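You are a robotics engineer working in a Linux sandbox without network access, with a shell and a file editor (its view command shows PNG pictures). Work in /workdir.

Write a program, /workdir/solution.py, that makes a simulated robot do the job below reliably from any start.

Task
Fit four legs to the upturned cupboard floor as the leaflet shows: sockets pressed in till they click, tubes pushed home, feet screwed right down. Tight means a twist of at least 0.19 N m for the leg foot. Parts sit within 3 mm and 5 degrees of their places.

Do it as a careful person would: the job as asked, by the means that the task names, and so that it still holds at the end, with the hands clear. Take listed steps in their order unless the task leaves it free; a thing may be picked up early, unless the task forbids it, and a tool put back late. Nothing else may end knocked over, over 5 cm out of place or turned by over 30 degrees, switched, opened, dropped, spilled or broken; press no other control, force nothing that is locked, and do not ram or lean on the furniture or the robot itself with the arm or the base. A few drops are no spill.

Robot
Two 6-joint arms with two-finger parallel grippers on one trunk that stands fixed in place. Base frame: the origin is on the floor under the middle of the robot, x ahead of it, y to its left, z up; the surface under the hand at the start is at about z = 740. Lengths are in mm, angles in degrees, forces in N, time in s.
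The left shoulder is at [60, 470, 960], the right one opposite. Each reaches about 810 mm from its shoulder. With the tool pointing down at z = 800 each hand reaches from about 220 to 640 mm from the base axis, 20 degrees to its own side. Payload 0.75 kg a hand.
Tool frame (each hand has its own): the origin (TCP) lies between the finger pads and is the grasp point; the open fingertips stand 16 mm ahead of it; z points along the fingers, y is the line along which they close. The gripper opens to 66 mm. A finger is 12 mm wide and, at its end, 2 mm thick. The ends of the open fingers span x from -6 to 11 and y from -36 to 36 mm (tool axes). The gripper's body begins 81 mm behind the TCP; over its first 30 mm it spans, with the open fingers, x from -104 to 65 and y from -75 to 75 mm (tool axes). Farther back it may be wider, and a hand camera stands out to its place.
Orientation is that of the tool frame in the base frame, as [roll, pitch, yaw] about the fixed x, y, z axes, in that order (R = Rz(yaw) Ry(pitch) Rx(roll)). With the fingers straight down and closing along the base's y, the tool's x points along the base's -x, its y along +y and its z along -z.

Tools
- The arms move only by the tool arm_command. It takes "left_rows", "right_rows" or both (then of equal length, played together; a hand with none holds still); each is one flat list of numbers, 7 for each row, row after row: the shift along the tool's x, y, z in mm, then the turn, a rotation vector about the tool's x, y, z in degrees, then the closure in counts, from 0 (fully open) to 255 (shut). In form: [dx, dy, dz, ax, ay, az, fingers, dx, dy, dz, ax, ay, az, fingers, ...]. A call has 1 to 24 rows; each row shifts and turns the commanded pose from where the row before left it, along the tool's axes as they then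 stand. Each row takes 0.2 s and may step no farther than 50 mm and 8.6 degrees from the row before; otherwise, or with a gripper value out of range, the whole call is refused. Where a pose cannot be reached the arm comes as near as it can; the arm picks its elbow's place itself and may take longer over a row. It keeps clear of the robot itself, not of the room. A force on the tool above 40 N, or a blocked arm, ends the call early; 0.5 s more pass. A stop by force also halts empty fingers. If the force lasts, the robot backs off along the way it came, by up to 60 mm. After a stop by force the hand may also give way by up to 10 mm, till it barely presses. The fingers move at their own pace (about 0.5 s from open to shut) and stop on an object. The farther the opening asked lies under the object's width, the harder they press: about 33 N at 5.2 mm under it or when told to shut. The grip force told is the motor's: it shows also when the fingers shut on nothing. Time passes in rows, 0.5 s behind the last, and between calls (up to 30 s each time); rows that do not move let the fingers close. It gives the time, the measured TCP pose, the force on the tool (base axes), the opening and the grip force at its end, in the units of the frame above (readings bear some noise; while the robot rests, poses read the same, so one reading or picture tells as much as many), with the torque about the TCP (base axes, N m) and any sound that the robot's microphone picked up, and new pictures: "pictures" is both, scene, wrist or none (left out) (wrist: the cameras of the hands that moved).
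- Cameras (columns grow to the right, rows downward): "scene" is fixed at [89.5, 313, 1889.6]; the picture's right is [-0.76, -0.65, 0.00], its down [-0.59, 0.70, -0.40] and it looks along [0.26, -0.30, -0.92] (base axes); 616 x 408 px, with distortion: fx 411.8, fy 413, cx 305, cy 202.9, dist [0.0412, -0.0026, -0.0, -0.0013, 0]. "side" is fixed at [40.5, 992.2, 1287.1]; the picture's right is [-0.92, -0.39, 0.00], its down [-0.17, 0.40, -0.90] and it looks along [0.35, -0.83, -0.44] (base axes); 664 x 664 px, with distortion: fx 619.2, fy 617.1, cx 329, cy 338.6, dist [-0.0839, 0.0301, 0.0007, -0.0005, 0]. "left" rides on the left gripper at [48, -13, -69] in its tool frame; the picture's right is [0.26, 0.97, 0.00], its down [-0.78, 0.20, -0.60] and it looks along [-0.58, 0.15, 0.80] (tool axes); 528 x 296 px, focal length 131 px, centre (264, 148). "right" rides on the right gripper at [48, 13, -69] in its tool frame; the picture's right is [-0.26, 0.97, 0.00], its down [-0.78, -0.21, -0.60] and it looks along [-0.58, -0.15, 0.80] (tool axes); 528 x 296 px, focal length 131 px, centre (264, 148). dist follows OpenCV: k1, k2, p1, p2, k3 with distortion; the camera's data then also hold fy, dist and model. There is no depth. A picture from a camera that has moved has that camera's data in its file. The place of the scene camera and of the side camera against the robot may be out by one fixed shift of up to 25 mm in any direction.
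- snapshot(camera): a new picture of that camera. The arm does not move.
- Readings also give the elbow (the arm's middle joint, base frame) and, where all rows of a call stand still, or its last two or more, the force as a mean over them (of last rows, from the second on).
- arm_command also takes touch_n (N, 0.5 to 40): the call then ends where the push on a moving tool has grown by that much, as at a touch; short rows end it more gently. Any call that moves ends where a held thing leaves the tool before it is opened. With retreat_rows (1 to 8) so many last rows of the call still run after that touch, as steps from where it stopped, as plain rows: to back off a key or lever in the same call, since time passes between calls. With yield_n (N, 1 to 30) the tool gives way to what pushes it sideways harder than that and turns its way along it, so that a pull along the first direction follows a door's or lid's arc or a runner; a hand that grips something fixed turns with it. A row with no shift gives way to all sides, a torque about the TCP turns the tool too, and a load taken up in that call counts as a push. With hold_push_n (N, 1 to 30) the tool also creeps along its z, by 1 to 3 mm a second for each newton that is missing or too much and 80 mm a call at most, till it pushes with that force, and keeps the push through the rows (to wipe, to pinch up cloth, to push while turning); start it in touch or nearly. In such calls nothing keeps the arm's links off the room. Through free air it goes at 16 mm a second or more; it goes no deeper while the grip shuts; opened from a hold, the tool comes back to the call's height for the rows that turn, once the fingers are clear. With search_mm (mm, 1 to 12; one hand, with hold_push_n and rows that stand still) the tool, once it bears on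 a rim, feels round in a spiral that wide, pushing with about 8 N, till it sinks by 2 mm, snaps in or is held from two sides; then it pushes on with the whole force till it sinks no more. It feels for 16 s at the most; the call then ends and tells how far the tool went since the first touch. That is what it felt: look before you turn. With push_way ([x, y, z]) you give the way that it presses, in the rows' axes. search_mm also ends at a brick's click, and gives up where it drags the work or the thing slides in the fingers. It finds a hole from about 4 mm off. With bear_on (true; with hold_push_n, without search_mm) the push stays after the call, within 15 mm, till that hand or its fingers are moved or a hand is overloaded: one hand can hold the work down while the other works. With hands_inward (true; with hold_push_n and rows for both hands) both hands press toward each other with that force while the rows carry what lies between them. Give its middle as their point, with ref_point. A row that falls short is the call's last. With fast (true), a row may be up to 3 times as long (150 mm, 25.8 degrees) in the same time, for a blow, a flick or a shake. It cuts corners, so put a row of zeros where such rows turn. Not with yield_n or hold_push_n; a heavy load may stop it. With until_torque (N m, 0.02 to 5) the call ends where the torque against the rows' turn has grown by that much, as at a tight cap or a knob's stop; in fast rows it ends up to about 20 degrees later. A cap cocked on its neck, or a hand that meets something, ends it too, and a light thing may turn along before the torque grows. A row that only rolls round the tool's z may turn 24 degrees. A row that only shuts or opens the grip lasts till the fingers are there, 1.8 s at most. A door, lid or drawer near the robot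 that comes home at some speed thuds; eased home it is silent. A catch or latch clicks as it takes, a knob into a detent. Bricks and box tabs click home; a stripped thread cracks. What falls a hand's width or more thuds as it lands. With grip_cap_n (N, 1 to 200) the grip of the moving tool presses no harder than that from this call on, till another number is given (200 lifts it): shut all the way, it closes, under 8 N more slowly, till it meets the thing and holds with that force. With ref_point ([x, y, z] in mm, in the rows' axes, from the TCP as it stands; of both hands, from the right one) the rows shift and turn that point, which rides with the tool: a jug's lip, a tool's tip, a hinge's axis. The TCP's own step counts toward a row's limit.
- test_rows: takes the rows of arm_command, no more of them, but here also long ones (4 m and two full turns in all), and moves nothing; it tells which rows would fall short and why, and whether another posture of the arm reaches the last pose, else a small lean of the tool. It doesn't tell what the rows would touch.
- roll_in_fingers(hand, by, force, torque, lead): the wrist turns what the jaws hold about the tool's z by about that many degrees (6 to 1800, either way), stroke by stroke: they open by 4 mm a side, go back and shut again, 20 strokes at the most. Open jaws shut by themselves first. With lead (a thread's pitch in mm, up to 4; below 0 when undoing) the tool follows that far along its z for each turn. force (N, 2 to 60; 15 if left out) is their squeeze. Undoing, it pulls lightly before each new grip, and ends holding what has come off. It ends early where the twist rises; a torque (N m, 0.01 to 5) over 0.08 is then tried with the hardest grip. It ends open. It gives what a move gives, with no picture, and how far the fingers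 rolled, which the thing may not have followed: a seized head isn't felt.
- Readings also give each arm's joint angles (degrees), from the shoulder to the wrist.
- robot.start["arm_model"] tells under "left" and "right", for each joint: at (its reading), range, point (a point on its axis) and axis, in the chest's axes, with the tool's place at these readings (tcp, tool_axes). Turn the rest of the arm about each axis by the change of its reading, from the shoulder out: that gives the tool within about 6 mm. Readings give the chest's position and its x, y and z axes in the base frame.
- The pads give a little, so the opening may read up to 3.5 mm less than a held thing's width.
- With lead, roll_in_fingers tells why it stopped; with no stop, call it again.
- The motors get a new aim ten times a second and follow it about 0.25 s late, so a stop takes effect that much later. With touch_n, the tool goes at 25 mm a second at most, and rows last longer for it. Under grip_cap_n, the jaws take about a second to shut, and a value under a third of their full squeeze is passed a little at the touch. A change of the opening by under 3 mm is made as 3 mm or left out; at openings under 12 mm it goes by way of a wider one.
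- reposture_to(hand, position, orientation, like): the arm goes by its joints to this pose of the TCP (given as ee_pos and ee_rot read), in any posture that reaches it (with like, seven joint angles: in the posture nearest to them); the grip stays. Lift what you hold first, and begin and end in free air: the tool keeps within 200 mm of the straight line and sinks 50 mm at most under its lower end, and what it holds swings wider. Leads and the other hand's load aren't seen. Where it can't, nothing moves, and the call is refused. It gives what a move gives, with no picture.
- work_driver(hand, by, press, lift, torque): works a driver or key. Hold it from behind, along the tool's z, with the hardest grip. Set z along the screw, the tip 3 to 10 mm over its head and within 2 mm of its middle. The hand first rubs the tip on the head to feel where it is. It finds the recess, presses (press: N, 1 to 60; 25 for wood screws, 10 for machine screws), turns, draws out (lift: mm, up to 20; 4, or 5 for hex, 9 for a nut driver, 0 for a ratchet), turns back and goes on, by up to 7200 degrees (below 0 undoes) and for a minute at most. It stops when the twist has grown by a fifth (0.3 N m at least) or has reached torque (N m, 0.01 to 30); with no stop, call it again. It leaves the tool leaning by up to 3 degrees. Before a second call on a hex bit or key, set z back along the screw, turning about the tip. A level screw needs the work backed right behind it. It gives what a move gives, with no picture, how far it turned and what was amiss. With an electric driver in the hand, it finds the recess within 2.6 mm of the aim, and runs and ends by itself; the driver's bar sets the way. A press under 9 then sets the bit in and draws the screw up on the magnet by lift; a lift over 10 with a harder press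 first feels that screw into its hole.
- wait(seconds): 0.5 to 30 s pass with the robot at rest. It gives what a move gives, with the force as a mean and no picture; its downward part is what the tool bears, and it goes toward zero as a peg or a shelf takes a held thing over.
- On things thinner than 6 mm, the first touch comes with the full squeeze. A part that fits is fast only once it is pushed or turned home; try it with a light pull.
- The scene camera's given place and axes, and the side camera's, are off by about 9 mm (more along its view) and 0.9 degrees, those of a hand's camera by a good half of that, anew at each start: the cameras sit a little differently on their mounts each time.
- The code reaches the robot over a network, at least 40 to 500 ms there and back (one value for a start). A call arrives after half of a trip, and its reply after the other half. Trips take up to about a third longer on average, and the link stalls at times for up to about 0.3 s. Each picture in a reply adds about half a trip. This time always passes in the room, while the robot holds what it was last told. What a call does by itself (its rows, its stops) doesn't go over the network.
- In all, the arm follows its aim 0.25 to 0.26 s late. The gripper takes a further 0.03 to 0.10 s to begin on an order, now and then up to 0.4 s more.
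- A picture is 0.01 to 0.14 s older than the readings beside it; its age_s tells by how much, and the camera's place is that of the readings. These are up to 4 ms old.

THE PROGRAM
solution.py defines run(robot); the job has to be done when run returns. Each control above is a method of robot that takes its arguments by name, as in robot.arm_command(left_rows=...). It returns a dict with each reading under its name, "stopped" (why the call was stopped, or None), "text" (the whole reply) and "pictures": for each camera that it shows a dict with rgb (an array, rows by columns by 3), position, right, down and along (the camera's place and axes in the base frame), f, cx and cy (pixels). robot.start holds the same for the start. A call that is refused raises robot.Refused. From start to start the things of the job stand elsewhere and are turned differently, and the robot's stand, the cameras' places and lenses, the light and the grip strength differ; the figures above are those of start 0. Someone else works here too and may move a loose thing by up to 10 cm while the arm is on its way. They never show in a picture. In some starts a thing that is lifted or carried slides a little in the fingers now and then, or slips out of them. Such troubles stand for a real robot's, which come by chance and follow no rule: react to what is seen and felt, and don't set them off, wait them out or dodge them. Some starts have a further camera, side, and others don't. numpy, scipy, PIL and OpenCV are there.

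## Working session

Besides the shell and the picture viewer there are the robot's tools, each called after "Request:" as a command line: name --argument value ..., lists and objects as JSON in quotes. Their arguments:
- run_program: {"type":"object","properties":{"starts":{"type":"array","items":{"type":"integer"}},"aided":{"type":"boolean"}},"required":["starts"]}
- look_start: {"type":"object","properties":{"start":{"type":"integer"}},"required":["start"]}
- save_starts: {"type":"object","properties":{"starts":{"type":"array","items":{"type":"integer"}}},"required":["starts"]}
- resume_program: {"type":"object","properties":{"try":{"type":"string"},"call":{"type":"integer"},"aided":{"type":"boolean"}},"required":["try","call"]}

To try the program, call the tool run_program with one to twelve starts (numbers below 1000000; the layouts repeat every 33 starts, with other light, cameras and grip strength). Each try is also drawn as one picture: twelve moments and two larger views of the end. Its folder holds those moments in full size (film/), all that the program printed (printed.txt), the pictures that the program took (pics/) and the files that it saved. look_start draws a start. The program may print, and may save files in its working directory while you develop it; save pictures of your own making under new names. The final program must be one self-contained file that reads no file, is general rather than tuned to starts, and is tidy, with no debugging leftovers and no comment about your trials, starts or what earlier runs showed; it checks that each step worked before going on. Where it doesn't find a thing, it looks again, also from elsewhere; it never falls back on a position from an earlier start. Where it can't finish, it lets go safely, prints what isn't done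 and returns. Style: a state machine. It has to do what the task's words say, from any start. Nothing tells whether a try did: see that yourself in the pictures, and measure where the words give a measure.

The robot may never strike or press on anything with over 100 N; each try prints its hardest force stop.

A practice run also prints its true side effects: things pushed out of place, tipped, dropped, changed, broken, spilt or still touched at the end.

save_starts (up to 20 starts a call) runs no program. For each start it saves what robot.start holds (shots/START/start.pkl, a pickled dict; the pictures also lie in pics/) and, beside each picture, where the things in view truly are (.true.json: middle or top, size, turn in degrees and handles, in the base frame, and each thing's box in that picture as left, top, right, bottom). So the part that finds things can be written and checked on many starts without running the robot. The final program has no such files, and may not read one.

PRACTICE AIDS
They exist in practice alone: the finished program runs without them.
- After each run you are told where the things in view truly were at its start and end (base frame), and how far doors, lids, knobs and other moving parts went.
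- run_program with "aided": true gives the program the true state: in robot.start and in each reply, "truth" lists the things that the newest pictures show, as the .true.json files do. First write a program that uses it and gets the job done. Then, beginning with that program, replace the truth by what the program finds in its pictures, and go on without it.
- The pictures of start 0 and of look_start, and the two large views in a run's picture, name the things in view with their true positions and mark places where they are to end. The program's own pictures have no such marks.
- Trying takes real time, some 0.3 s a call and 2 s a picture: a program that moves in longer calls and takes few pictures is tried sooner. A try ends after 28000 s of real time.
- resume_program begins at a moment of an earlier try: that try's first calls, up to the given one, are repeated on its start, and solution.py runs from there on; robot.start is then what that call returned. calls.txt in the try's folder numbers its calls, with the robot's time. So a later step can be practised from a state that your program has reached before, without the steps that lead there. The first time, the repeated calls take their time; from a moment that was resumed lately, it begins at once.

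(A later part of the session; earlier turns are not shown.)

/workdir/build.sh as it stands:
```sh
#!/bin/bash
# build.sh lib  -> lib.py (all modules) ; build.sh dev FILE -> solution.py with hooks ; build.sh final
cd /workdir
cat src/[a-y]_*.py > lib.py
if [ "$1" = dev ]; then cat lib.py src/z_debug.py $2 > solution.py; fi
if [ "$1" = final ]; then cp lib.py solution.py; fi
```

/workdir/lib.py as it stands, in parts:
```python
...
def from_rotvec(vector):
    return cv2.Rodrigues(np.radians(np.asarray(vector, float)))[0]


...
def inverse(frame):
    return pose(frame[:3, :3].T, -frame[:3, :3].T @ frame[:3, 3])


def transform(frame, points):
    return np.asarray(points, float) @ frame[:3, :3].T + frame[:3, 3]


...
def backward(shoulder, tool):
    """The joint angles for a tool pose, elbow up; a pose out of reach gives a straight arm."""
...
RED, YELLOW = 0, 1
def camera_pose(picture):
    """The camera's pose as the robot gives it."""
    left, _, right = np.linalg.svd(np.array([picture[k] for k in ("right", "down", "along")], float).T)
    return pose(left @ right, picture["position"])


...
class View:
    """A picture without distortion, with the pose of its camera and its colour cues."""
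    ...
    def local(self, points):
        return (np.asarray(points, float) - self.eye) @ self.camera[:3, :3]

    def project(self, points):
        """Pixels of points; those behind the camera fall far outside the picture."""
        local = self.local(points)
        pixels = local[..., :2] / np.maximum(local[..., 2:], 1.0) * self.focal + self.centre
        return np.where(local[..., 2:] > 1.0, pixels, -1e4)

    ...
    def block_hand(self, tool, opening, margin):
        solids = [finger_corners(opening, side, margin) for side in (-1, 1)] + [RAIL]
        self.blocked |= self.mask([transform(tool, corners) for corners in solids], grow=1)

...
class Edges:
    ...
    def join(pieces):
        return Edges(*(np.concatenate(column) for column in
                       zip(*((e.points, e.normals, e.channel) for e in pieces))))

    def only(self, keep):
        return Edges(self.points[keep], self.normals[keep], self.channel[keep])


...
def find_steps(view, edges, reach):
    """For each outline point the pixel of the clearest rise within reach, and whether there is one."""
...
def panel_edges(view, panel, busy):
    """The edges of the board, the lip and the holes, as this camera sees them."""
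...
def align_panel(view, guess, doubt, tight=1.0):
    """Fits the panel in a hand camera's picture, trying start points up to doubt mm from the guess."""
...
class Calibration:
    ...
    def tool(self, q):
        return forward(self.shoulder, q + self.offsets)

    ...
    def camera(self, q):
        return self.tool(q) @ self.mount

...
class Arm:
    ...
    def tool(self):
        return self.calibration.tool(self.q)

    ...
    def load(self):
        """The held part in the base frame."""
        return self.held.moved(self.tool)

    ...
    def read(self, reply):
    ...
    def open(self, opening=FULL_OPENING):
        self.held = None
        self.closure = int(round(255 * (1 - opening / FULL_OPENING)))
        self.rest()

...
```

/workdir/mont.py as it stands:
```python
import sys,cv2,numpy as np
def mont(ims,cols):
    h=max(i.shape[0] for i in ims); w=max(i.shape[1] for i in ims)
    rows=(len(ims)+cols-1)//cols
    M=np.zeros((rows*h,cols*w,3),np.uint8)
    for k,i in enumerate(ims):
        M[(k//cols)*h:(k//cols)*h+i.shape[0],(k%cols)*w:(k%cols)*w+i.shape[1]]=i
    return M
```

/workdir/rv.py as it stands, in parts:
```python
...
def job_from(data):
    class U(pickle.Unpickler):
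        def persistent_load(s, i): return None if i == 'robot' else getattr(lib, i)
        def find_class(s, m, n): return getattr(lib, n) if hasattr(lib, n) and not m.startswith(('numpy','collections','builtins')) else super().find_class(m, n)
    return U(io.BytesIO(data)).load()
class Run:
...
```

View /workdir/v/a.png

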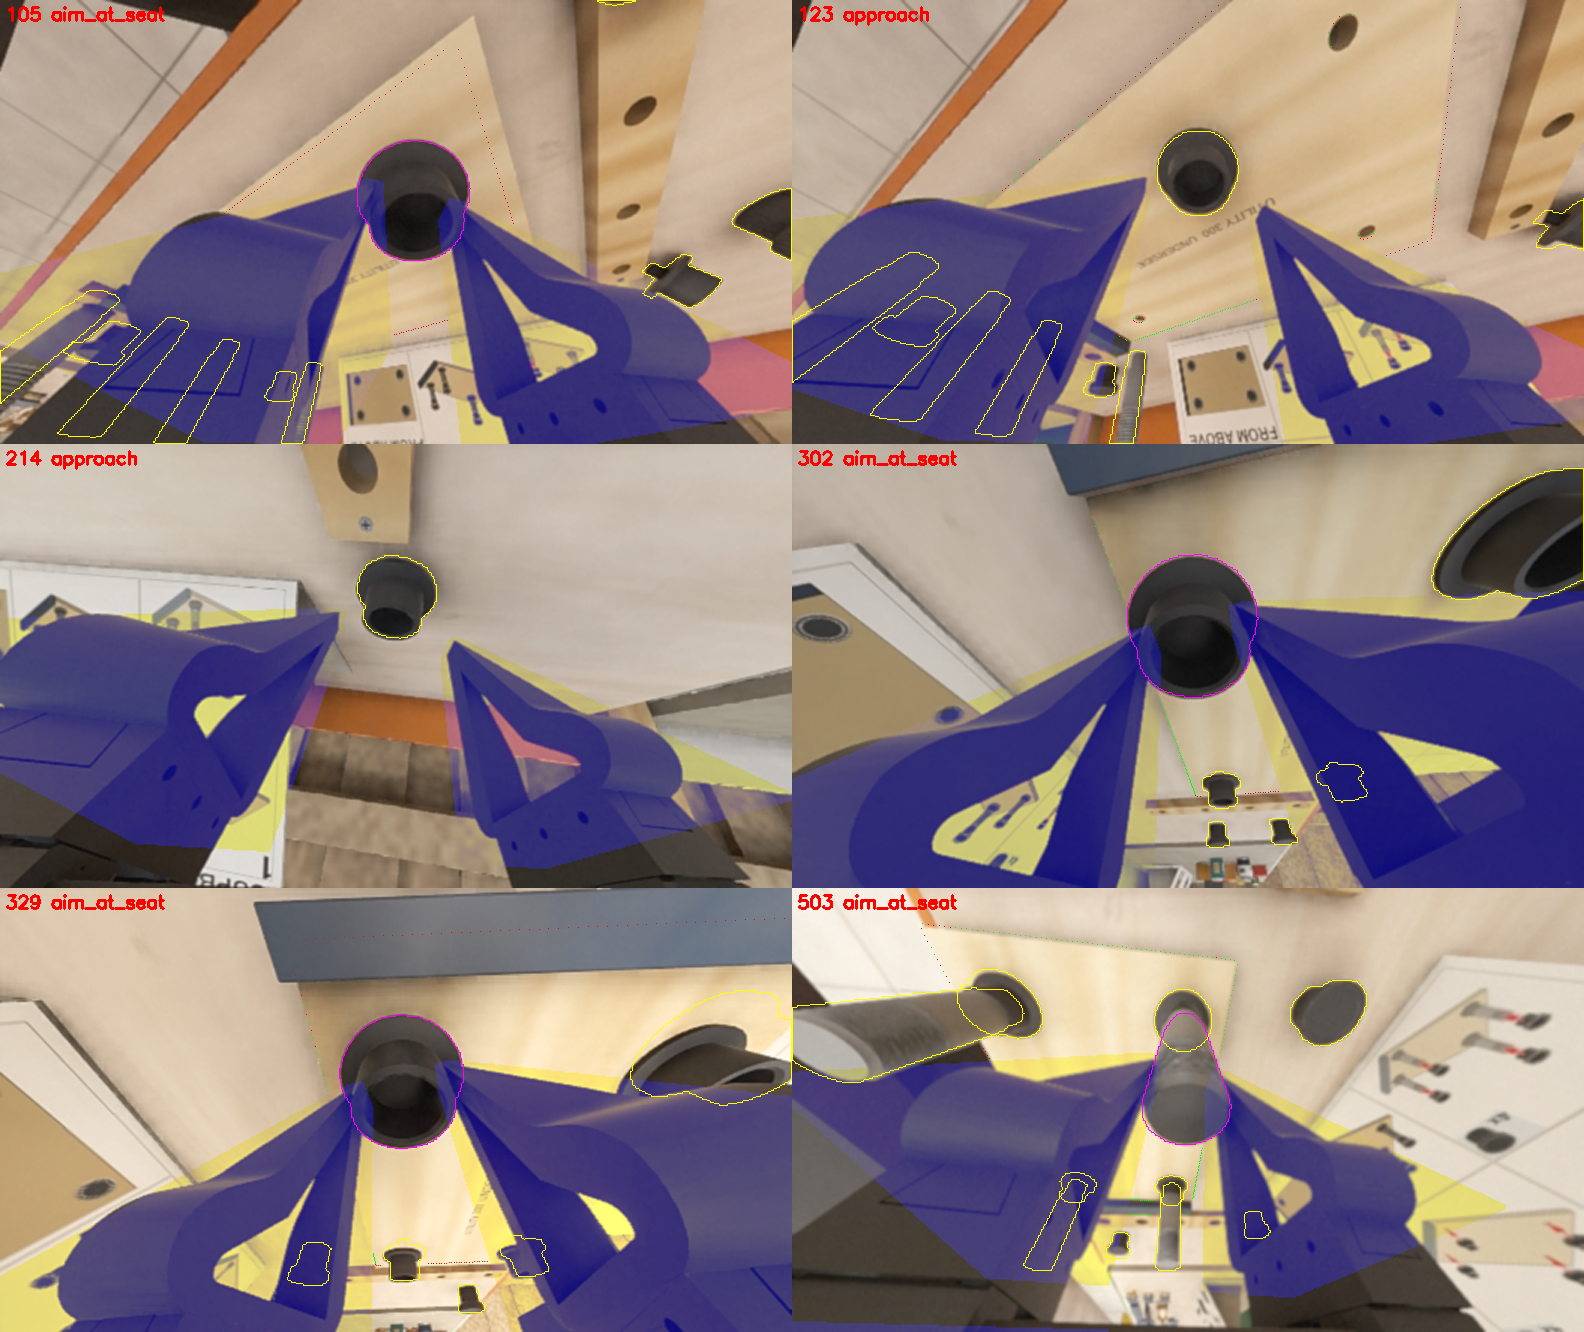

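```bash
cd /workdir && grep -n "calibrate" runs/029_start*/log.txt | cut -c1-260; awk '$1>=98 && $1<=130 {f=1} $1==130{exit} f' runs/029_start18/log.txt | grep -v "rest<\|anchor\|relax" | cut -c1-170 | tail -52
```

```text
runs/029_start0/log.txt:40:       calibrate 4.8s (array([ 0.0, -0.1,  0.1,  1.8, -0.6,  1.3,  0.0,  0.0, -3.4, -0.5,  0.2,  0.1,  0.2, -7.0, -0.6]), array([464.0,  73.8, 758.0]), np.float64(0.44), 10)
runs/029_start0/log.txt:73:       calibrate 6.1s (array([-0.7,  0.1,  0.3,  1.5,  1.7, -4.1,  6.8,  3.0,  2.3, -0.3,  0.5, -0.2, -1.9, -1.7, -4.4]), array([459.9,  72.5, 758.0]), np.float64(-0.1), 10)
runs/029_start13/log.txt:40:       calibrate 5.1s (array([ 0.0,  0.2, -0.6,  1.9,  0.3,  5.1,  0.0,  0.0, -3.8,  0.1,  0.1,  0.2, -2.8, -3.2, -4.1]), array([465.0,  72.9, 758.0]), np.float64(0.76), 9)
runs/029_start13/log.txt:73:       calibrate 6.2s (array([  0.2,  -0.0,   0.1,   0.2,   0.7,  -0.1,   5.9,   2.2,   1.9,  -0.1,  -0.2,   0.0,   3.8,  -2.5, -11.4]), array([461.0,  72.2, 758.0]), np.float64(-0.08), 10)
runs/029_start18/log.txt:40:       calibrate 5.1s (array([-0.0,  0.0, -0.6,  4.0, -0.5, -1.3, -0.0, -0.0, -4.4, -0.4,  0.4,  0.0,  0.7, -9.6, -0.1]), array([423.6,  27.4, 758.0]), np.float64(1.37), 10)
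runs/029_start18/log.txt:73:       calibrate 5.7s (array([-0.0,  0.5, -0.3,  2.0, -2.4, -0.6,  6.9,  2.3,  3.1,  0.1, -0.0,  0.1,  3.8, -8.7,  1.4]), array([419.1,  26.6, 758.0]), np.float64(0.57), 10)
runs/029_start19/log.txt:40:       calibrate 5.0s (array([-0.0, -0.6,  0.1, -1.1, -0.3,  0.8, -0.0, -0.0, -5.3,  0.0, -0.5,  0.1, -0.7, -2.2,  2.2]), array([458.7, 117.8, 758.0]), np.float64(-0.08), 10)
runs/029_start19/log.txt:73:       calibrate 5.4s (array([-1.2, -0.4,  0.4,  4.1,  0.3, -0.2,  1.3, -2.6,  2.3,  0.1,  0.1, -0.0, -4.7, -0.9, -2.2]), array([458.0, 119.1, 758.0]), np.float64(-0.12), 10)
runs/029_start8/log.txt:40:       calibrate 4.9s (array([ 0.0,  0.0, -0.3, -0.3,  2.2,  0.6,  0.0,  0.0, -3.1, -0.2,  0.1,  0.0, -0.8,  1.4, -8.1]), array([453.8, -30.5, 758.0]), np.float64(0.16), 9)
runs/029_start8/log.txt:73:       calibrate 5.1s (array([ 0.1,  0.2, -0.0,  0.5,  0.7, -1.5, -0.8, -0.5,  2.2, -0.6,  0.2, -0.0, -1.3, -4.6,  4.5]), array([454.2, -30.1, 758.0]), np.float64(0.15), 9)
runs/029_start9/log.txt:40:       calibrate 5.2s (array([ 0.0, -0.3, -0.1, -2.2,  0.9,  3.4,  0.0,  0.0, -3.1,  0.2,  0.1,  0.1,  1.1, -0.4, -6.0]), array([502.6,  12.9, 758.0]), np.float64(-0.58), 9)
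runs/029_start9/log.txt:73:       calibrate 5.9s (array([-0.2,  0.4,  0.1, -1.7,  3.5, -0.7,  0.3,  0.3,  2.4,  0.0, -0.0, -0.0, -8.8, -4.1,  7.9]), array([502.4,  12.5, 758.0]), np.float64(-0.51), 10)
  98  199.0 l hook<settle                P  382.6  300.2 797.6 z  -0.6   0.2 q6    4 F   0.6  -1.1   3.5 M  0.03 e [ 0.2 -0.2 -0.0  0.2 -0.4 -0.1] g 60.0  
  99  201.5 l hook<settle                P  385.8  301.4 802.4 z   0.3  -0.1 q6    4 F   1.1  -0.8   3.5 M  0.00 e [ 0.3 -0.2 -0.2  0.1  0.0 -0.0] g 60.0  
 100  202.4 l look<pick                  P  385.7  301.6 802.2 z   0.2  -0.0 q6    4 F   0.7  -1.1   2.7 M  0.00 e [ 0.3 -0.2 -0.1  0.1 -0.1 -0.0] g 60.0  
       TRUE sock(375,295,763.5 t0 y-90) pane(410,9,758.0 t0 y-90)
       align_part sock(385.7,302.1,758.3 t1.2) 46 1.00
 101  204.8 l advance<advance_to         P  386.6  302.5 776.0 z   0.2   0.2 q6    4 F   2.2   0.5   2.9 M -0.07 e [ 0.2 -0.3  0.0 -0.2 -0.2  0.1] g 60.0  
 103  208.2 l advance<pick               P  386.8  302.8 804.9 z   0.1   0.2 q6    4 F  -0.3   0.8  -5.5 M -0.05 e [ 0.1 -1.6 -0.9 -0.1  0.2  0.1] g 39.1  
=== FIT call 103 t 208 
 104  210.1 l travel<go                  P  341.2  161.2 821.8 z   0.7  -0.7 q6   -1 F  -5.4   6.4   0.9 M -0.11 e [-0.1 -0.4 -0.8 -0.1 -0.2 -0.1] g 39.1  
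 105  211.1 l look<aim_at_seat           P  341.4  160.9 821.8 z   0.8  -0.7 q6   -1 F  -5.1   6.0   1.3 M -0.12 e [-0.1 -0.4 -0.8 -0.1 -0.1 -0.1] g 39.1  
       TRUE sock(328,156,809.5 t1 y-105) pane(410,9,758.0 t0 y-90)
       see_load 0.0s (array([ 0.8, -0.2, 17.1]), array([-0.1,  0.1]), 'sock(340.8,161.1,804.6 t1.0)', 'share 1.00')
       see_panel 0.2s None
!!! TROUBLE the panel is not where it was
=== RECOVER call 105 t 211 
 108  214.8 l travel<get_clear           P  338.4  164.1 852.8 z  -0.1   0.2 q6   -1 F  -0.8   0.8  -4.7 M  0.06 e [ 0.0 -1.8 -0.9  0.0  0.3  0.0] g 39.1  
 110  217.6 l travel<go                  P  364.5   66.1 973.2 z   8.3 -11.1 q6    1 F  -2.6   3.4  -3.0 M  0.08 e [-0.3 -1.2 -1.1  0.1  0.0 -0.0] g 39.1  
 111  218.5 l look<look_at               P  364.5   66.1 973.4 z   8.3 -11.1 q6    1 F  -2.5   3.8  -3.2 M  0.11 e [-0.3 -1.1 -1.1  0.1  0.0 -0.0] g 39.1  
       TRUE sock(353,58,960.0 t14 y-114) pane(410,9,758.0 t0 y-90)
       see_panel 0.0s (array([422.6,  24.6, 757.4]), array([ 0.4, -0.5,  1.5]))
=== SET_DOWN call 111 t 218 
 112  220.8 l travel<go                  P  362.1   63.0 824.4 z   0.2   0.1 q6    1 F  -3.8   6.7   1.3 M  0.02 e [-0.3 -0.5 -0.9 -0.1  0.1  0.0] g 39.1  
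 113  221.7 l look<set_down              P  362.1   62.9 824.3 z   0.2   0.1 q6    1 F  -4.4   6.6   1.4 M  0.04 e [-0.3 -0.5 -0.9 -0.1  0.1  0.0] g 39.1  
       TRUE sock(348,58,811.5 t0 y-113) pane(410,9,758.0 t0 y-90)
       see_load 0.0s (array([ 0.9, -0.2, 17.1]), array([0.2, 0.1]), 'sock(361.4,63.5,807.2 t0.2)', 'share 1.00')
 114  224.3 l hook<settle                P  358.4   56.7 802.7 z  -0.0   0.2 q6    1 F  -1.6   1.5   2.1 M  0.07 e [ 0.2 -0.6 -0.4 -0.0  0.2  0.0] g 39.1  
 115  226.6 l hook<settle                P  360.4   58.6 806.6 z   0.1   0.0 q6    1 F  -1.0  -2.0   1.8 M  0.08 e [ 0.3 -0.5 -0.4 -0.0  0.3  0.1] g 39.1  
 116  228.9 l advance<lower_until_it_res P  361.2   59.2 791.9 z   0.1  -0.1 q6    1 F  -0.7  -2.2   3.2 M  0.03 e [ 0.2 -0.3 -0.5  0.1  0.4 -0.1] g 39.1  
 117  230.4 l advance<lower_until_it_res P  361.4   59.8 791.1 z   0.1   0.0 q6    1 F  -1.7   0.2   9.4 M  0.06 e [ 0.1  0.0 -0.4  0.1 -0.2 -0.2] g 39.1  
 120  235.6 l advance<let_go             P  360.2   60.9 832.9 z  -0.3   0.5 q6    1 F   1.2  -1.6  -4.8 M -0.01 e [ 0.0 -1.9 -1.5 -0.1  0.5 -0.1] g 60.2  
=== CHOOSE call 120 t 236 
=== PICK call 120 t 236 left sock(360.8,60.4,774.0 t0.0) pitch 0 open 60 -> hole 0
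 122  238.1 l travel<go                  P  358.7   62.7 836.5 z  -0.7   0.8 q6   -7 F   1.9  -2.8  -3.4 M -0.11 e [ 0.0 -1.8 -0.7  0.1  0.2 -0.5] g 60.2  
 123  239.0 l look<approach              P  358.7   62.7 836.7 z  -0.7   0.8 q6   -7 F   1.6  -2.4  -2.8 M -0.09 e [ 0.0 -1.8 -0.7  0.1  0.2 -0.4] g 60.2  
       TRUE sock(346,55,778.5 t0 y-113) pane(410,9,758.0 t0 y-90)
       find_parts 0.3s sock(359.8,61.1,773.2 t0.8)
 124  241.5 l hook<settle                P  360.6   58.6 827.6 z   0.9  -0.8 q6   -8 F   0.7  -2.3   2.6 M  0.09 e [ 0.4 -0.3 -0.4 -0.1  0.1  0.2] g 60.2  
 125  243.6 l hook<settle                P  359.9   61.6 817.7 z  -0.0  -0.2 q6   -7 F  -0.7   0.6   1.8 M  0.07 e [ 0.3 -0.2 -0.7  0.0  0.4  0.3] g 60.2  
 126  244.5 l look<pick                  P  359.9   61.7 817.5 z  -0.0  -0.2 q6   -8 F  -0.6  -0.5   2.5 M  0.10 e [ 0.3 -0.2 -0.7  0.0  0.4  0.4] g 60.2  
       TRUE sock(346,55,778.5 t0 y-113) pane(410,9,758.0 t0 y-90)
       align_part sock(360.3,61.2,773.4 t1.3) 66 1.00
 127  246.9 l advance<advance_to         P  360.3   62.6 790.3 z  -0.2  -0.0 q6   -7 F   0.2   0.0   2.6 M  0.03 e [ 0.2 -0.3 -0.6  0.1  0.2 -0.1] g 60.2  
!!! TROUBLE the fingers did not close on the socket as they should
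=== RECOVER call 128 t 249 
```

```bash
cd /workdir && grep -n " 128 \| 147 \| 168 " runs/029_start18/log.txt | cut -c1-150 | head -4; ls runs/029_start18/pics | head -8; cat runs/029_start18/pics/$(ls runs/029_start18/pics | grep json | grep left | sed -n 2p); cat t1.py | head -30
cat > t11.py <<'E'
import re, glob, numpy as np, collections
for f in sorted(glob.glob('runs/02[4-9]_start*/log.txt')):
    L = open(f).read().split('\n'); d = collections.defaultdict(list); side = None; true = []; cal = []
    for l in L:
        m = re.match(r'\s*\d+\s+[\d.]+ ([lr]) ', l)
        if m: side = m.group(1)
        if 'calibrate' in l and 'array' in l: v = [float(x) for x in re.search(r'array\(\[(.*?)\]', l).group(1).split(',')]; cal.append('sz %.1f mz %.1f' % (v[8], v[14]))
        if 'TRUE' in l: true = [(k, float(x), float(y), float(z)) for k, x, y, z in re.findall(r'(\w{4})\((-?\d+),(-?\d+),([\d.]+)', l)]
        for tag in ('align_part', 'see_load', 'see_foot'):
            if l.strip().startswith(tag):
                m = re.search(r'(\w{4})\((-?[\d.]+),(-?[\d.]+),([\d.]+) t', l); k, x, y, z = m.group(1), *map(float, m.groups()[1:])
                c = [t for t in true if t[0] == k and np.hypot(t[1] - x, t[2] - y) < 25 and abs(t[3] - z) < 15]
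                if c: d[side, tag[:7] + ' ' + k].append(z - c[0][3])
    if d:
        print(f, cal)
        for s in 'lr': print('   ', s, ' | '.join('%s %.1f±%.1f (%d)' % (k[1], np.mean(v), np.std(v), len(v)) for k, v in sorted(d.items()) if k[0] == s))
E
python3 t11.py | tail -36
```

```text
200: 128  248.8 l rest<shut                  P  359.8   63.2 789.7 z  -0.2   0.0 q6   -7 F  -1.4   1.0   4.0 M  0.07 e [ 0.2 -0.3 -0.8  0.1  0.3 -0.1]
202:=== RECOVER call 128 t 249 
233: 147  276.4 l rest<shut                  P  362.4   63.7 789.9 z  -0.0   0.3 q6   -7 F  -1.1   0.8   2.5 M -0.12 e [ 0.1 -0.6 -0.2  0.1 -0.1 -0.2]
235:=== RECOVER call 147 t 276 
000_left.json
000_left.png
000_right.json
000_right.png
000_scene.json
000_scene.png
000_side.json
000_side.png
{"position": [345.4, 146.8, 1059.9], "right": [0.5327, 0.8464, 0.0008], "down": [0.681, -0.4292, 0.5933], "along": [0.5025, -0.3155, -0.8051], "f": 131.4, "cx": 264.0, "cy": 148.0, "age_s": 0.028}from lib import *
import pickle,time
from mont import mont
np.set_printoptions(precision=2,suppress=True,linewidth=200)
def toolpose(r,h): return pose(Rotation.from_euler('xyz',r[h+'_ee_rot'],degrees=True).as_matrix(),r[h+'_ee_pos'])
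def draw(view,E,sc=1.5):
    im=np.clip(view.rgb[...,::-1],0,255).astype(np.uint8); im=(255*(im/255.)**.75).astype(np.uint8); im[view.blocked>0,0]=120
    im=cv2.resize(im,None,fx=sc,fy=sc,interpolation=cv2.INTER_CUBIC)
    if E is not None and len(E.points):
        st,ok=find_steps(view,E,2); u=view.project(E.points); ok&=np.linalg.norm(st-u,axis=1)<1
        for p,o in zip(u,ok): im[int(np.clip((p[1]+.5)*sc,0,im.shape[0]-1)),int(np.clip((p[0]+.5)*sc,0,im.shape[1]-1))]=(0,255,0) if o else (0,0,255)
    return im
if __name__=='__main__':
  ims=[]; OUT={}
  for st in (3,4,8,9,12,15):
    s,L=pickle.load(open('runs/024_start%d/log.pkl'%st,'rb')); T=s['truth']; T=T if isinstance(T,list) else T['things']
    c=[t for t in T if 'panel' in t['name']][0]['centre']; P=flat_pose(c[0],c[1]+11,758,0)
    l=[l for l in L if l and l[1]=='scene'][0]; p=l[4]['pictures']['scene']; v=View(p,camera_pose(p)); t0=time.time()
    G=search_panel(v,flat_pose(450,0,758,0),300,30); t1=time.time()
    f=align([v],lambda v,F:panel_edges(v,F,v.blocked),G,G[:3,3],[1,1,5,20,20,15],(4,3,2,2))
    print(st,'scene',G[:3,3]-P[:3,3],yaw_of(G),f.frame[:3,3]-P[:3,3],to_rotvec(f.frame[:3,:3]),f.found,'%.2f'%f.share,'%.2f %.2f'%(t1-t0,time.time()-t1))
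    for h in ('left','right'):
        o=[]
        for i,l in enumerate([l for l in L if l and l[1]=='cal' and l[0]==h]):
            p=l[4]['pictures'][h]; v=View(p,camera_pose(p)); v.block_hand(toolpose(l[4],h),66,5)
            G=search_panel(v,P,50,9); piv=v.eye*[1,1,0]+[0,0,758]
            f=align([v],lambda v,F:panel_edges(v,F,v.blocked),G,piv,[4,4,4,15,15,10],(10,8,6,4,3,2,2))
            o.append('%d/%.2f'%(f.found,f.share)); OUT[st,h,i]=(f,piv,l[4],P)
            if f.share<.7 or (i==0 and st==3): ims.append(draw(v,panel_edges(v,f.frame,v.blocked),1)); cv2.putText(ims[-1],'%d %s %d'%(st,h,i),(5,20),0,.7,(0,255,0),2)
        print('  ',h,o)
runs/025_start0/log.txt ['sz -3.4 mz -0.9', 'sz 2.8 mz -4.4']
    l align_p sock -3.8±0.1 (2)
    r 
runs/025_start9/log.txt ['sz -3.7 mz -6.4', 'sz 2.1 mz 7.7']
    l align_p sock -3.8±0.3 (2)
    r 
runs/027_start9/log.txt []
    l align_p sock -4.2±0.0 (1)
    r 
runs/028_start13/log.txt ['sz -4.1 mz -4.0', 'sz 1.3 mz -11.4']
    l align_p sock -3.0±0.1 (6) | see_loa sock -2.7±0.3 (14)
    r 
runs/028_start26/log.txt ['sz -3.3 mz -2.8', 'sz 1.2 mz -3.8']
    l align_p sock -1.0±1.2 (4) | see_loa sock -1.5±0.7 (15)
    r align_p tube -2.8±0.2 (2) | see_loa tube -2.4±0.0 (1)
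runs/028_start9/log.txt ['sz -2.8 mz -6.0', 'sz 2.2 mz 7.7']
    l align_p sock -3.1±0.2 (7) | see_loa sock -2.6±0.5 (21)
    r 
runs/029_start0/log.txt ['sz -3.4 mz -0.6', 'sz 2.3 mz -4.4']
    l align_p sock -3.7±0.5 (4) | align_p tube -4.2±0.2 (2) | see_loa sock -1.6±1.2 (6) | see_loa tube -3.5±0.3 (4)
    r align_p foot -1.7±0.0 (1) | align_p sock -1.9±0.2 (2) | align_p tube -2.3±1.3 (4) | see_foo foot -2.4±0.0 (1) | see_loa foot -0.7±0.1 (2) | see_loa sock -0.4±0.1 (4) | see_loa tube -2.1±0.7 (6)
runs/029_start13/log.txt ['sz -3.8 mz -4.1', 'sz 1.9 mz -11.4']
    l align_p sock -3.8±0.5 (4) | align_p tube -5.6±0.2 (2) | see_loa sock -3.0±0.3 (6) | see_loa tube -3.9±0.2 (4)
    r align_p foot 0.8±0.1 (2) | align_p sock -1.7±0.1 (2) | align_p tube -1.7±0.9 (4) | see_foo foot -2.4±1.2 (2) | see_loa foot -0.6±0.5 (4) | see_loa sock -0.4±0.4 (5) | see_loa tube -2.6±0.9 (6)
runs/029_start18/log.txt ['sz -4.4 mz -0.1', 'sz 3.1 mz 1.4']
    l align_p sock -5.1±0.0 (4) | see_loa sock -4.6±0.3 (2)
    r 
runs/029_start19/log.txt ['sz -5.3 mz 2.2', 'sz 2.3 mz -2.2']
    l align_p foot -2.8±0.0 (1) | align_p sock -2.0±1.3 (4) | align_p tube -5.1±0.2 (2) | see_foo foot -3.1±0.5 (3) | see_loa foot -2.4±0.2 (2) | see_loa sock -2.2±0.7 (7) | see_loa tube -4.2±0.7 (4)
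    r align_p foot 0.5±0.0 (1) | align_p sock -1.4±0.0 (1) | align_p tube -0.7±1.6 (4) | see_foo foot -2.6±0.1 (2) | see_loa foot -2.1±0.3 (3) | see_loa sock 0.5±0.2 (7) | see_loa tube -2.0±1.0 (6)
runs/029_start8/log.txt ['sz -3.1 mz -8.1', 'sz 2.2 mz 4.5']
    l align_p sock -3.6±1.3 (4) | align_p tube -6.8±0.4 (3) | see_loa sock -3.4±0.3 (6) | see_loa tube -4.7±0.5 (7)
    r align_p sock -1.1±0.2 (3) | align_p tube -2.0±1.3 (6) | see_loa sock 0.1±0.4 (8) | see_loa tube -1.7±0.6 (8)
runs/029_start9/log.txt ['sz -3.1 mz -6.0', 'sz 2.4 mz 7.9']
    l align_p sock -2.4±1.4 (5) | align_p tube -5.6±0.2 (2) | see_loa sock -2.4±0.9 (6) | see_loa tube -4.5±0.1 (4)
    r align_p foot -2.7±0.0 (1) | align_p sock -1.3±0.6 (4) | align_p tube -3.0±1.0 (4) | see_foo foot -1.7±0.0 (1) | see_loa foot -1.2±0.0 (2) | see_loa sock -0.5±0.7 (9) | see_loa tube -1.2±1.0 (6)
```

```bash
cd /workdir && ./build.sh lib && cat > t12.py <<'E'
from rv import *
def shots_of(run, side):
    job = job_from(run.states[-1][2]); arm = [a for a in job.arms if a.side == side][0]
    files = sorted(glob.glob(run.dir + '/pics/*_%s.png' % side))[1:11]; out = []
    for f in files:
        p = json.load(open(f[:-3] + 'json')); p['rgb'] = np.array(Image.open(f).convert('RGB'))
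        out.append((backward(arm.shoulder, camera_pose(p) @ inverse(arm.calibration.given_mount)), p))
    return job, arm, out
if __name__ == '__main__':
  for st in (0, 8, 9, 13, 18, 19):
    run = Run('029_start%d' % st)
    for side in ('left', 'right'):
        job, arm, shots = shots_of(run, side); D = []
        for q, p in shots:
            v = View(p, arm.calibration.camera(q)); v.block_hand(arm.calibration.tool(q), 66, 1.5)
            fit = align_panel(v, job.home, 0); E = panel_edges(v, fit.frame, v.blocked); st_, ok = find_steps(v, E, 2); E = E.only(ok)
            L = transform(inverse(fit.frame), E.points)
            grp = np.where(E.channel == YELLOW, np.where(L[:, 2] < -5, 0, 1), np.where(L[:, 1] < -215, np.where(L[:, 2] < 0, 2, 3), np.where(L[:, 1] < -195, np.where(L[:, 2] > 5, 4, 5), 6)))
            D.append((v, v.local(E.points), E.normals, st_[ok], grp))
        def res(x, use):
            r = []
            for k, (v, P, n, s, g) in enumerate(D):
                Q = P @ from_rotvec(x[10 + 6 * k:13 + 6 * k]).T + x[13 + 6 * k:16 + 6 * k]
                u = Q[:, :2] / Q[:, 2:] * v.focal * (1 + x[0] / 100) + v.centre + x[1:3]
                r.append(np.sum((s - u) * n, 1) - x[3:10][g])
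            return np.r_[np.concatenate(r), x[:10] * np.where(use, 0.05, 100)]
        o = []
        for use in ([0] * 10, [1, 1, 1] + [0] * 7, [0, 0, 0] + [1] * 7, [1] * 10):
            s = least_squares(res, np.zeros(70), args=(np.array(use),), loss='cauchy', f_scale=0.4)
            o.append('%.0f %s' % (s.cost * 10, np.round(s.x[:10][np.array(use) > 0], 2)))
        print(st, side[0], ' | '.join(o))
E
python3 t12.py
```

```text
0 l 1198 [] | 1187 [-0.91 -1.   -0.28] | 1116 [-0.33 -0.32 -0.    1.67 -0.   -0.32  0.16] | 1104 [-0.49 -1.01 -0.02 -0.26 -0.34  0.    1.59 -0.   -0.27  0.16]
0 r 766 [] | 759 [-0.18 -0.17 -1.04] | 732 [-0.2  -0.21  0.   -0.34 -0.27 -0.35 -0.23] | 725 [-0.09 -0.24 -0.88 -0.16 -0.2   0.   -0.36 -0.26 -0.34 -0.23]
8 l 1018 [] | 1002 [-2.76 -0.73 -4.03] | 864 [-0.25 -0.45  0.    1.67  0.   -0.82 -0.23] | 861 [ 0.62 -0.52  0.37 -0.21 -0.5  -0.    1.64  0.   -0.79 -0.23]
8 r 906 [] | 905 [ 0.78 -0.18  0.66] | 882 [-0.61 -0.1   0.   -0.08  0.09 -0.29  0.11] | 880 [ 0.54 -0.1   0.08 -0.61 -0.12  0.   -0.07  0.09 -0.27  0.11]
9 l 781 [] | 746 [-2.99 -0.62 -4.57] | 620 [-0.79 -0.18  0.    2.14 -0.   -0.6   0.01] | 616 [-1.02 -0.34 -1.29 -0.82 -0.2  -0.    2.   -0.   -0.58  0.01]
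9 r 478 [] | 472 [-0.5  -0.38 -0.43] | 453 [-0.26 -0.18  0.   -0.16 -0.04 -0.22  0.05] | 449 [-0.43 -0.35 -0.45 -0.3  -0.17  0.   -0.16 -0.03 -0.22  0.05]
13 l 897 [] | 891 [-0.21 -0.61 -0.23] | 804 [-0.62 -0.3   0.    2.2   0.   -0.36  0.12] | 802 [ 0.38 -0.17  0.66 -0.56 -0.29 -0.    2.2   0.   -0.35  0.12]
13 r 988 [] | 985 [ 0.5  -0.21  0.13] | 956 [-0.48 -0.27 -0.   -0.22  0.08 -0.15  0.02] | 953 [ 0.54 -0.29  0.16 -0.45 -0.28 -0.   -0.23  0.09 -0.12  0.03]
18 l 1032 [] | 1024 [-1.34 -0.67 -1.23] | 913 [-0.76 -0.49 -0.    1.53  0.   -0.58 -0.07] | 902 [-1.18 -0.75 -0.93 -0.81 -0.5   0.    1.48  0.   -0.56 -0.07]
18 r 1186 [] | 1170 [ 0.82 -0.51 -0.18] | 1161 [-0.69 -0.57  0.    0.09 -0.28 -0.47  0.  ] | 1147 [ 0.73 -0.48 -0.26 -0.58 -0.57  0.   -0.   -0.23 -0.36  0.01]
19 l 917 [] | 901 [-0.36 -0.94 -0.57] | 856 [ 0.06 -0.39  0.    0.63 -0.   -0.69 -0.02] | 847 [-0.7  -0.72 -1.19 -0.03 -0.44  0.    0.45  0.   -0.59 -0.04]
19 r 776 [] | 774 [ 0.01 -0.25 -0.52] | 724 [-0.47 -0.28  0.   -0.4  -0.06 -0.27 -0.16] | 723 [-0.18 -0.13 -0.51 -0.47 -0.28 -0.   -0.39 -0.06 -0.28 -0.16]
```

```bash
cd /workdir && cat > t13.py <<'E'
from t12 import *
ims = []
for st, k in ((9, 1), (13, 4), (18, 5)):
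    run = Run('029_start%d' % st); job, arm, shots = shots_of(run, 'left'); q, p = shots[k]
    v = View(p, arm.calibration.camera(q)); v.block_hand(arm.calibration.tool(q), 66, 1.5)
    fit = align_panel(v, job.home, 0); E = panel_edges(v, fit.frame, v.blocked)
    L = transform(inverse(fit.frame), E.points); u = v.project(E.points); c = u[L[:, 1] < -215].mean(0).astype(int)
    sc = 9; im = cv2.resize(p['rgb'][..., ::-1], None, fx=sc, fy=sc, interpolation=cv2.INTER_NEAREST)
    for a in u: cv2.circle(im, tuple(((a + .5) * sc).astype(int)), 1, (0, 0, 255), -1)
    im = np.pad(im, ((400, 400), (500, 500), (0, 0))); ims.append(im[c[1] * sc + 200:c[1] * sc + 600, c[0] * sc + 50:c[0] * sc + 950])
cv2.imwrite('v/a.png', np.vstack(ims))
E
python3 t13.py
```

```text
/workdir/t13.py:7: RuntimeWarning: Mean of empty slice.
  L = transform(inverse(fit.frame), E.points); u = v.project(E.points); c = u[L[:, 1] < -215].mean(0).astype(int)
numpy/_core/_methods.py:136: RuntimeWarning: invalid value encountered in divide
  ret = um.true_divide(
/workdir/t13.py:7: RuntimeWarning: invalid value encountered in cast
  L = transform(inverse(fit.frame), E.points); u = v.project(E.points); c = u[L[:, 1] < -215].mean(0).astype(int)
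/workdir/t13.py:10: RuntimeWarning: overflow encountered in scalar multiply
  im = np.pad(im, ((400, 400), (500, 500), (0, 0))); ims.append(im[c[1] * sc + 200:c[1] * sc + 600, c[0] * sc + 50:c[0] * sc + 950])
Traceback (most recent call last):
  File "/workdir/t13.py", line 11, in <module>
    cv2.imwrite('v/a.png', np.vstack(ims))
                           ~~~~~~~~~^^^^^
ValueError: all the input array dimensions except for the concatenation axis must match exactly, but along dimension 1, the array at index 0 has size 0 and the array at index 1 has size 900
```

View /workdir/v/a.png

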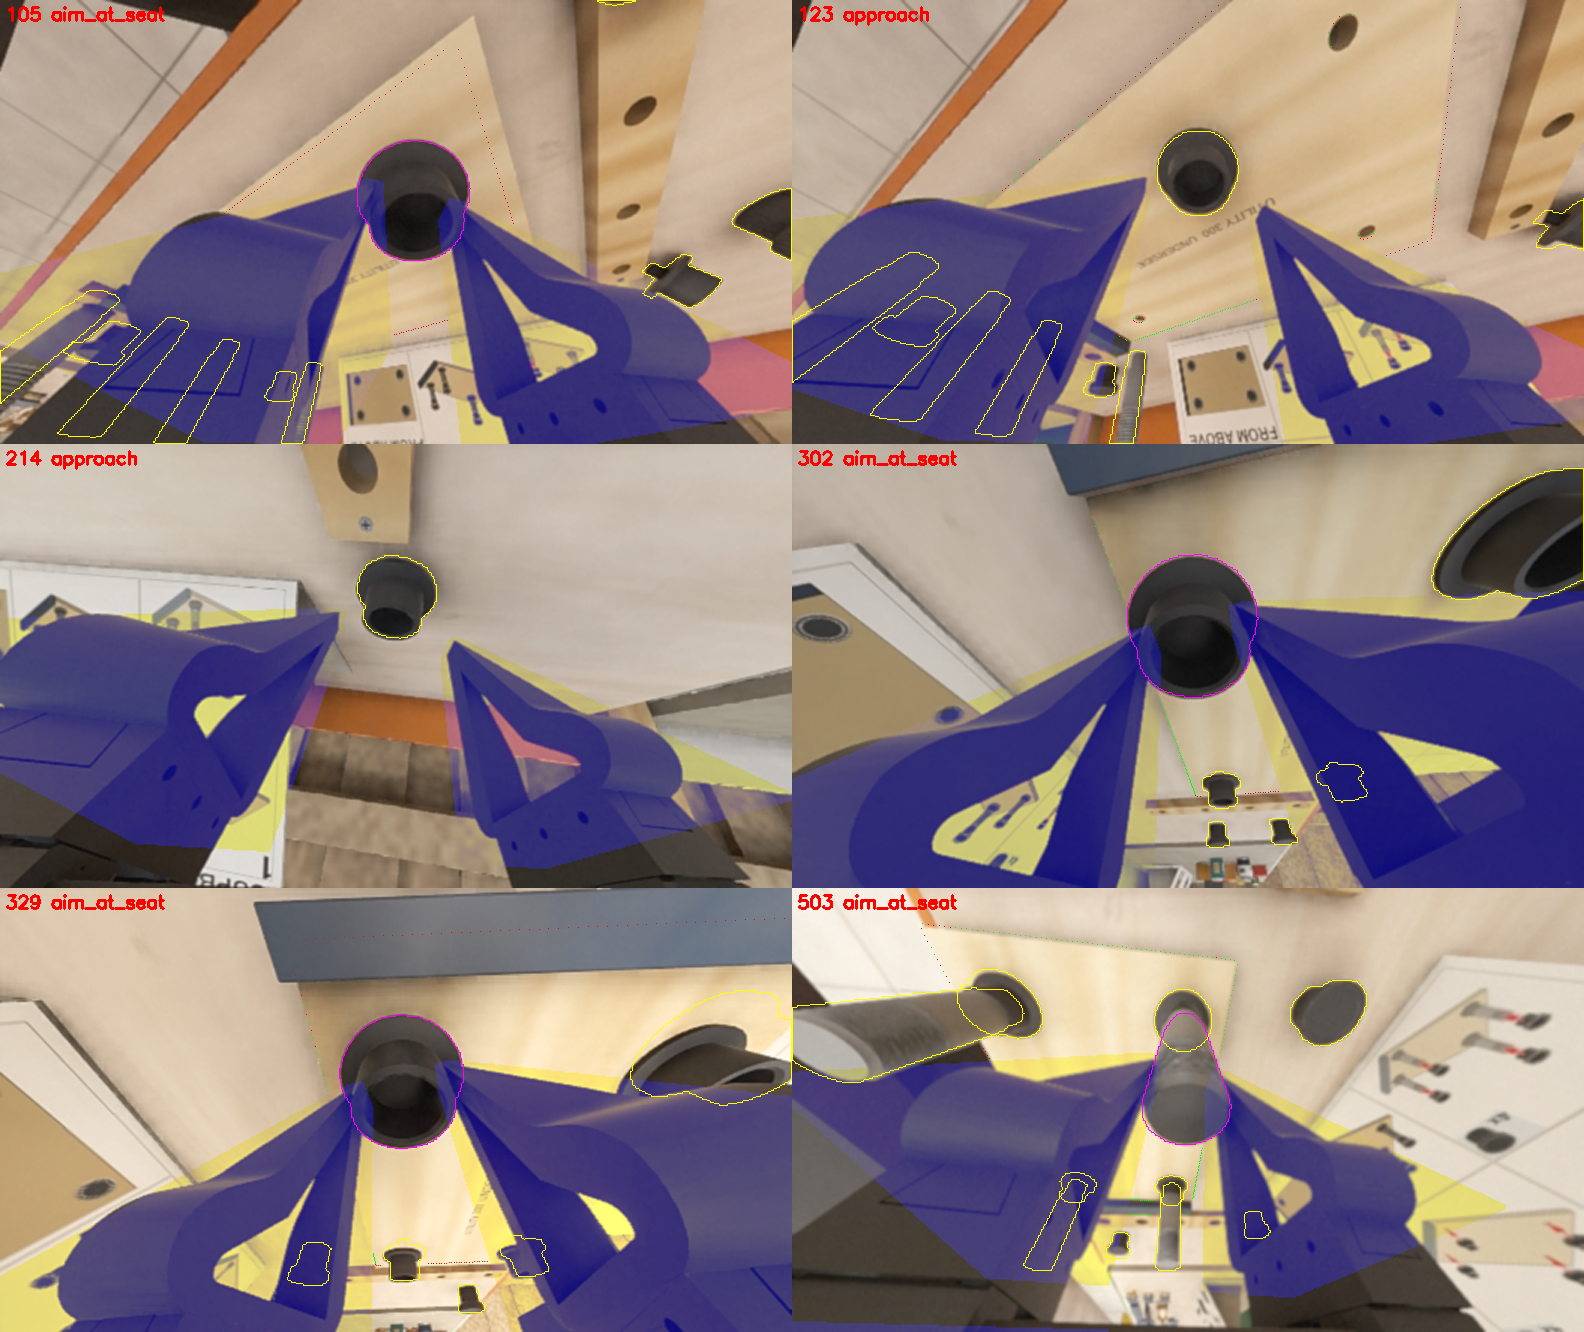

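```bash
cd /workdir && cat > t13.py <<'E'
from t12 import *
ims = []
for st in (9, 13):
    run = Run('029_start%d' % st); job, arm, shots = shots_of(run, 'left'); best = []
    for q, p in shots:
        v = View(p, arm.calibration.camera(q)); v.block_hand(arm.calibration.tool(q), 66, 1.5)
        fit = align_panel(v, job.home, 0); E = panel_edges(v, fit.frame, v.blocked)
        L = transform(inverse(fit.frame), E.points); u = v.project(E.points); best.append(((L[:, 1] < -215).sum(), p, u, L))
    print([b[0] for b in best])
    n, p, u, L = max(best, key=lambda b: b[0]); c = u[L[:, 1] < -215].mean(0).astype(int)
    sc = 7; im = cv2.resize(p['rgb'][..., ::-1], None, fx=sc, fy=sc, interpolation=cv2.INTER_NEAREST)
    for a in u: cv2.circle(im, tuple(((a + .5) * sc).astype(int)), 1, (0, 0, 255), -1)
    im = np.pad(im, ((400, 400), (500, 500), (0, 0))); ims.append(im[c[1] * sc + 200:c[1] * sc + 600, c[0] * sc + 50:c[0] * sc + 950])
cv2.imwrite('v/c.png', np.vstack(ims))
E
python3 t13.py
```

```text
[np.int64(0), np.int64(0), np.int64(0), np.int64(36), np.int64(30), np.int64(3), np.int64(26), np.int64(52), np.int64(11), np.int64(17)]
[np.int64(0), np.int64(0), np.int64(0), np.int64(28), np.int64(22), np.int64(7), np.int64(25), np.int64(54), np.int64(4), np.int64(9)]
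```

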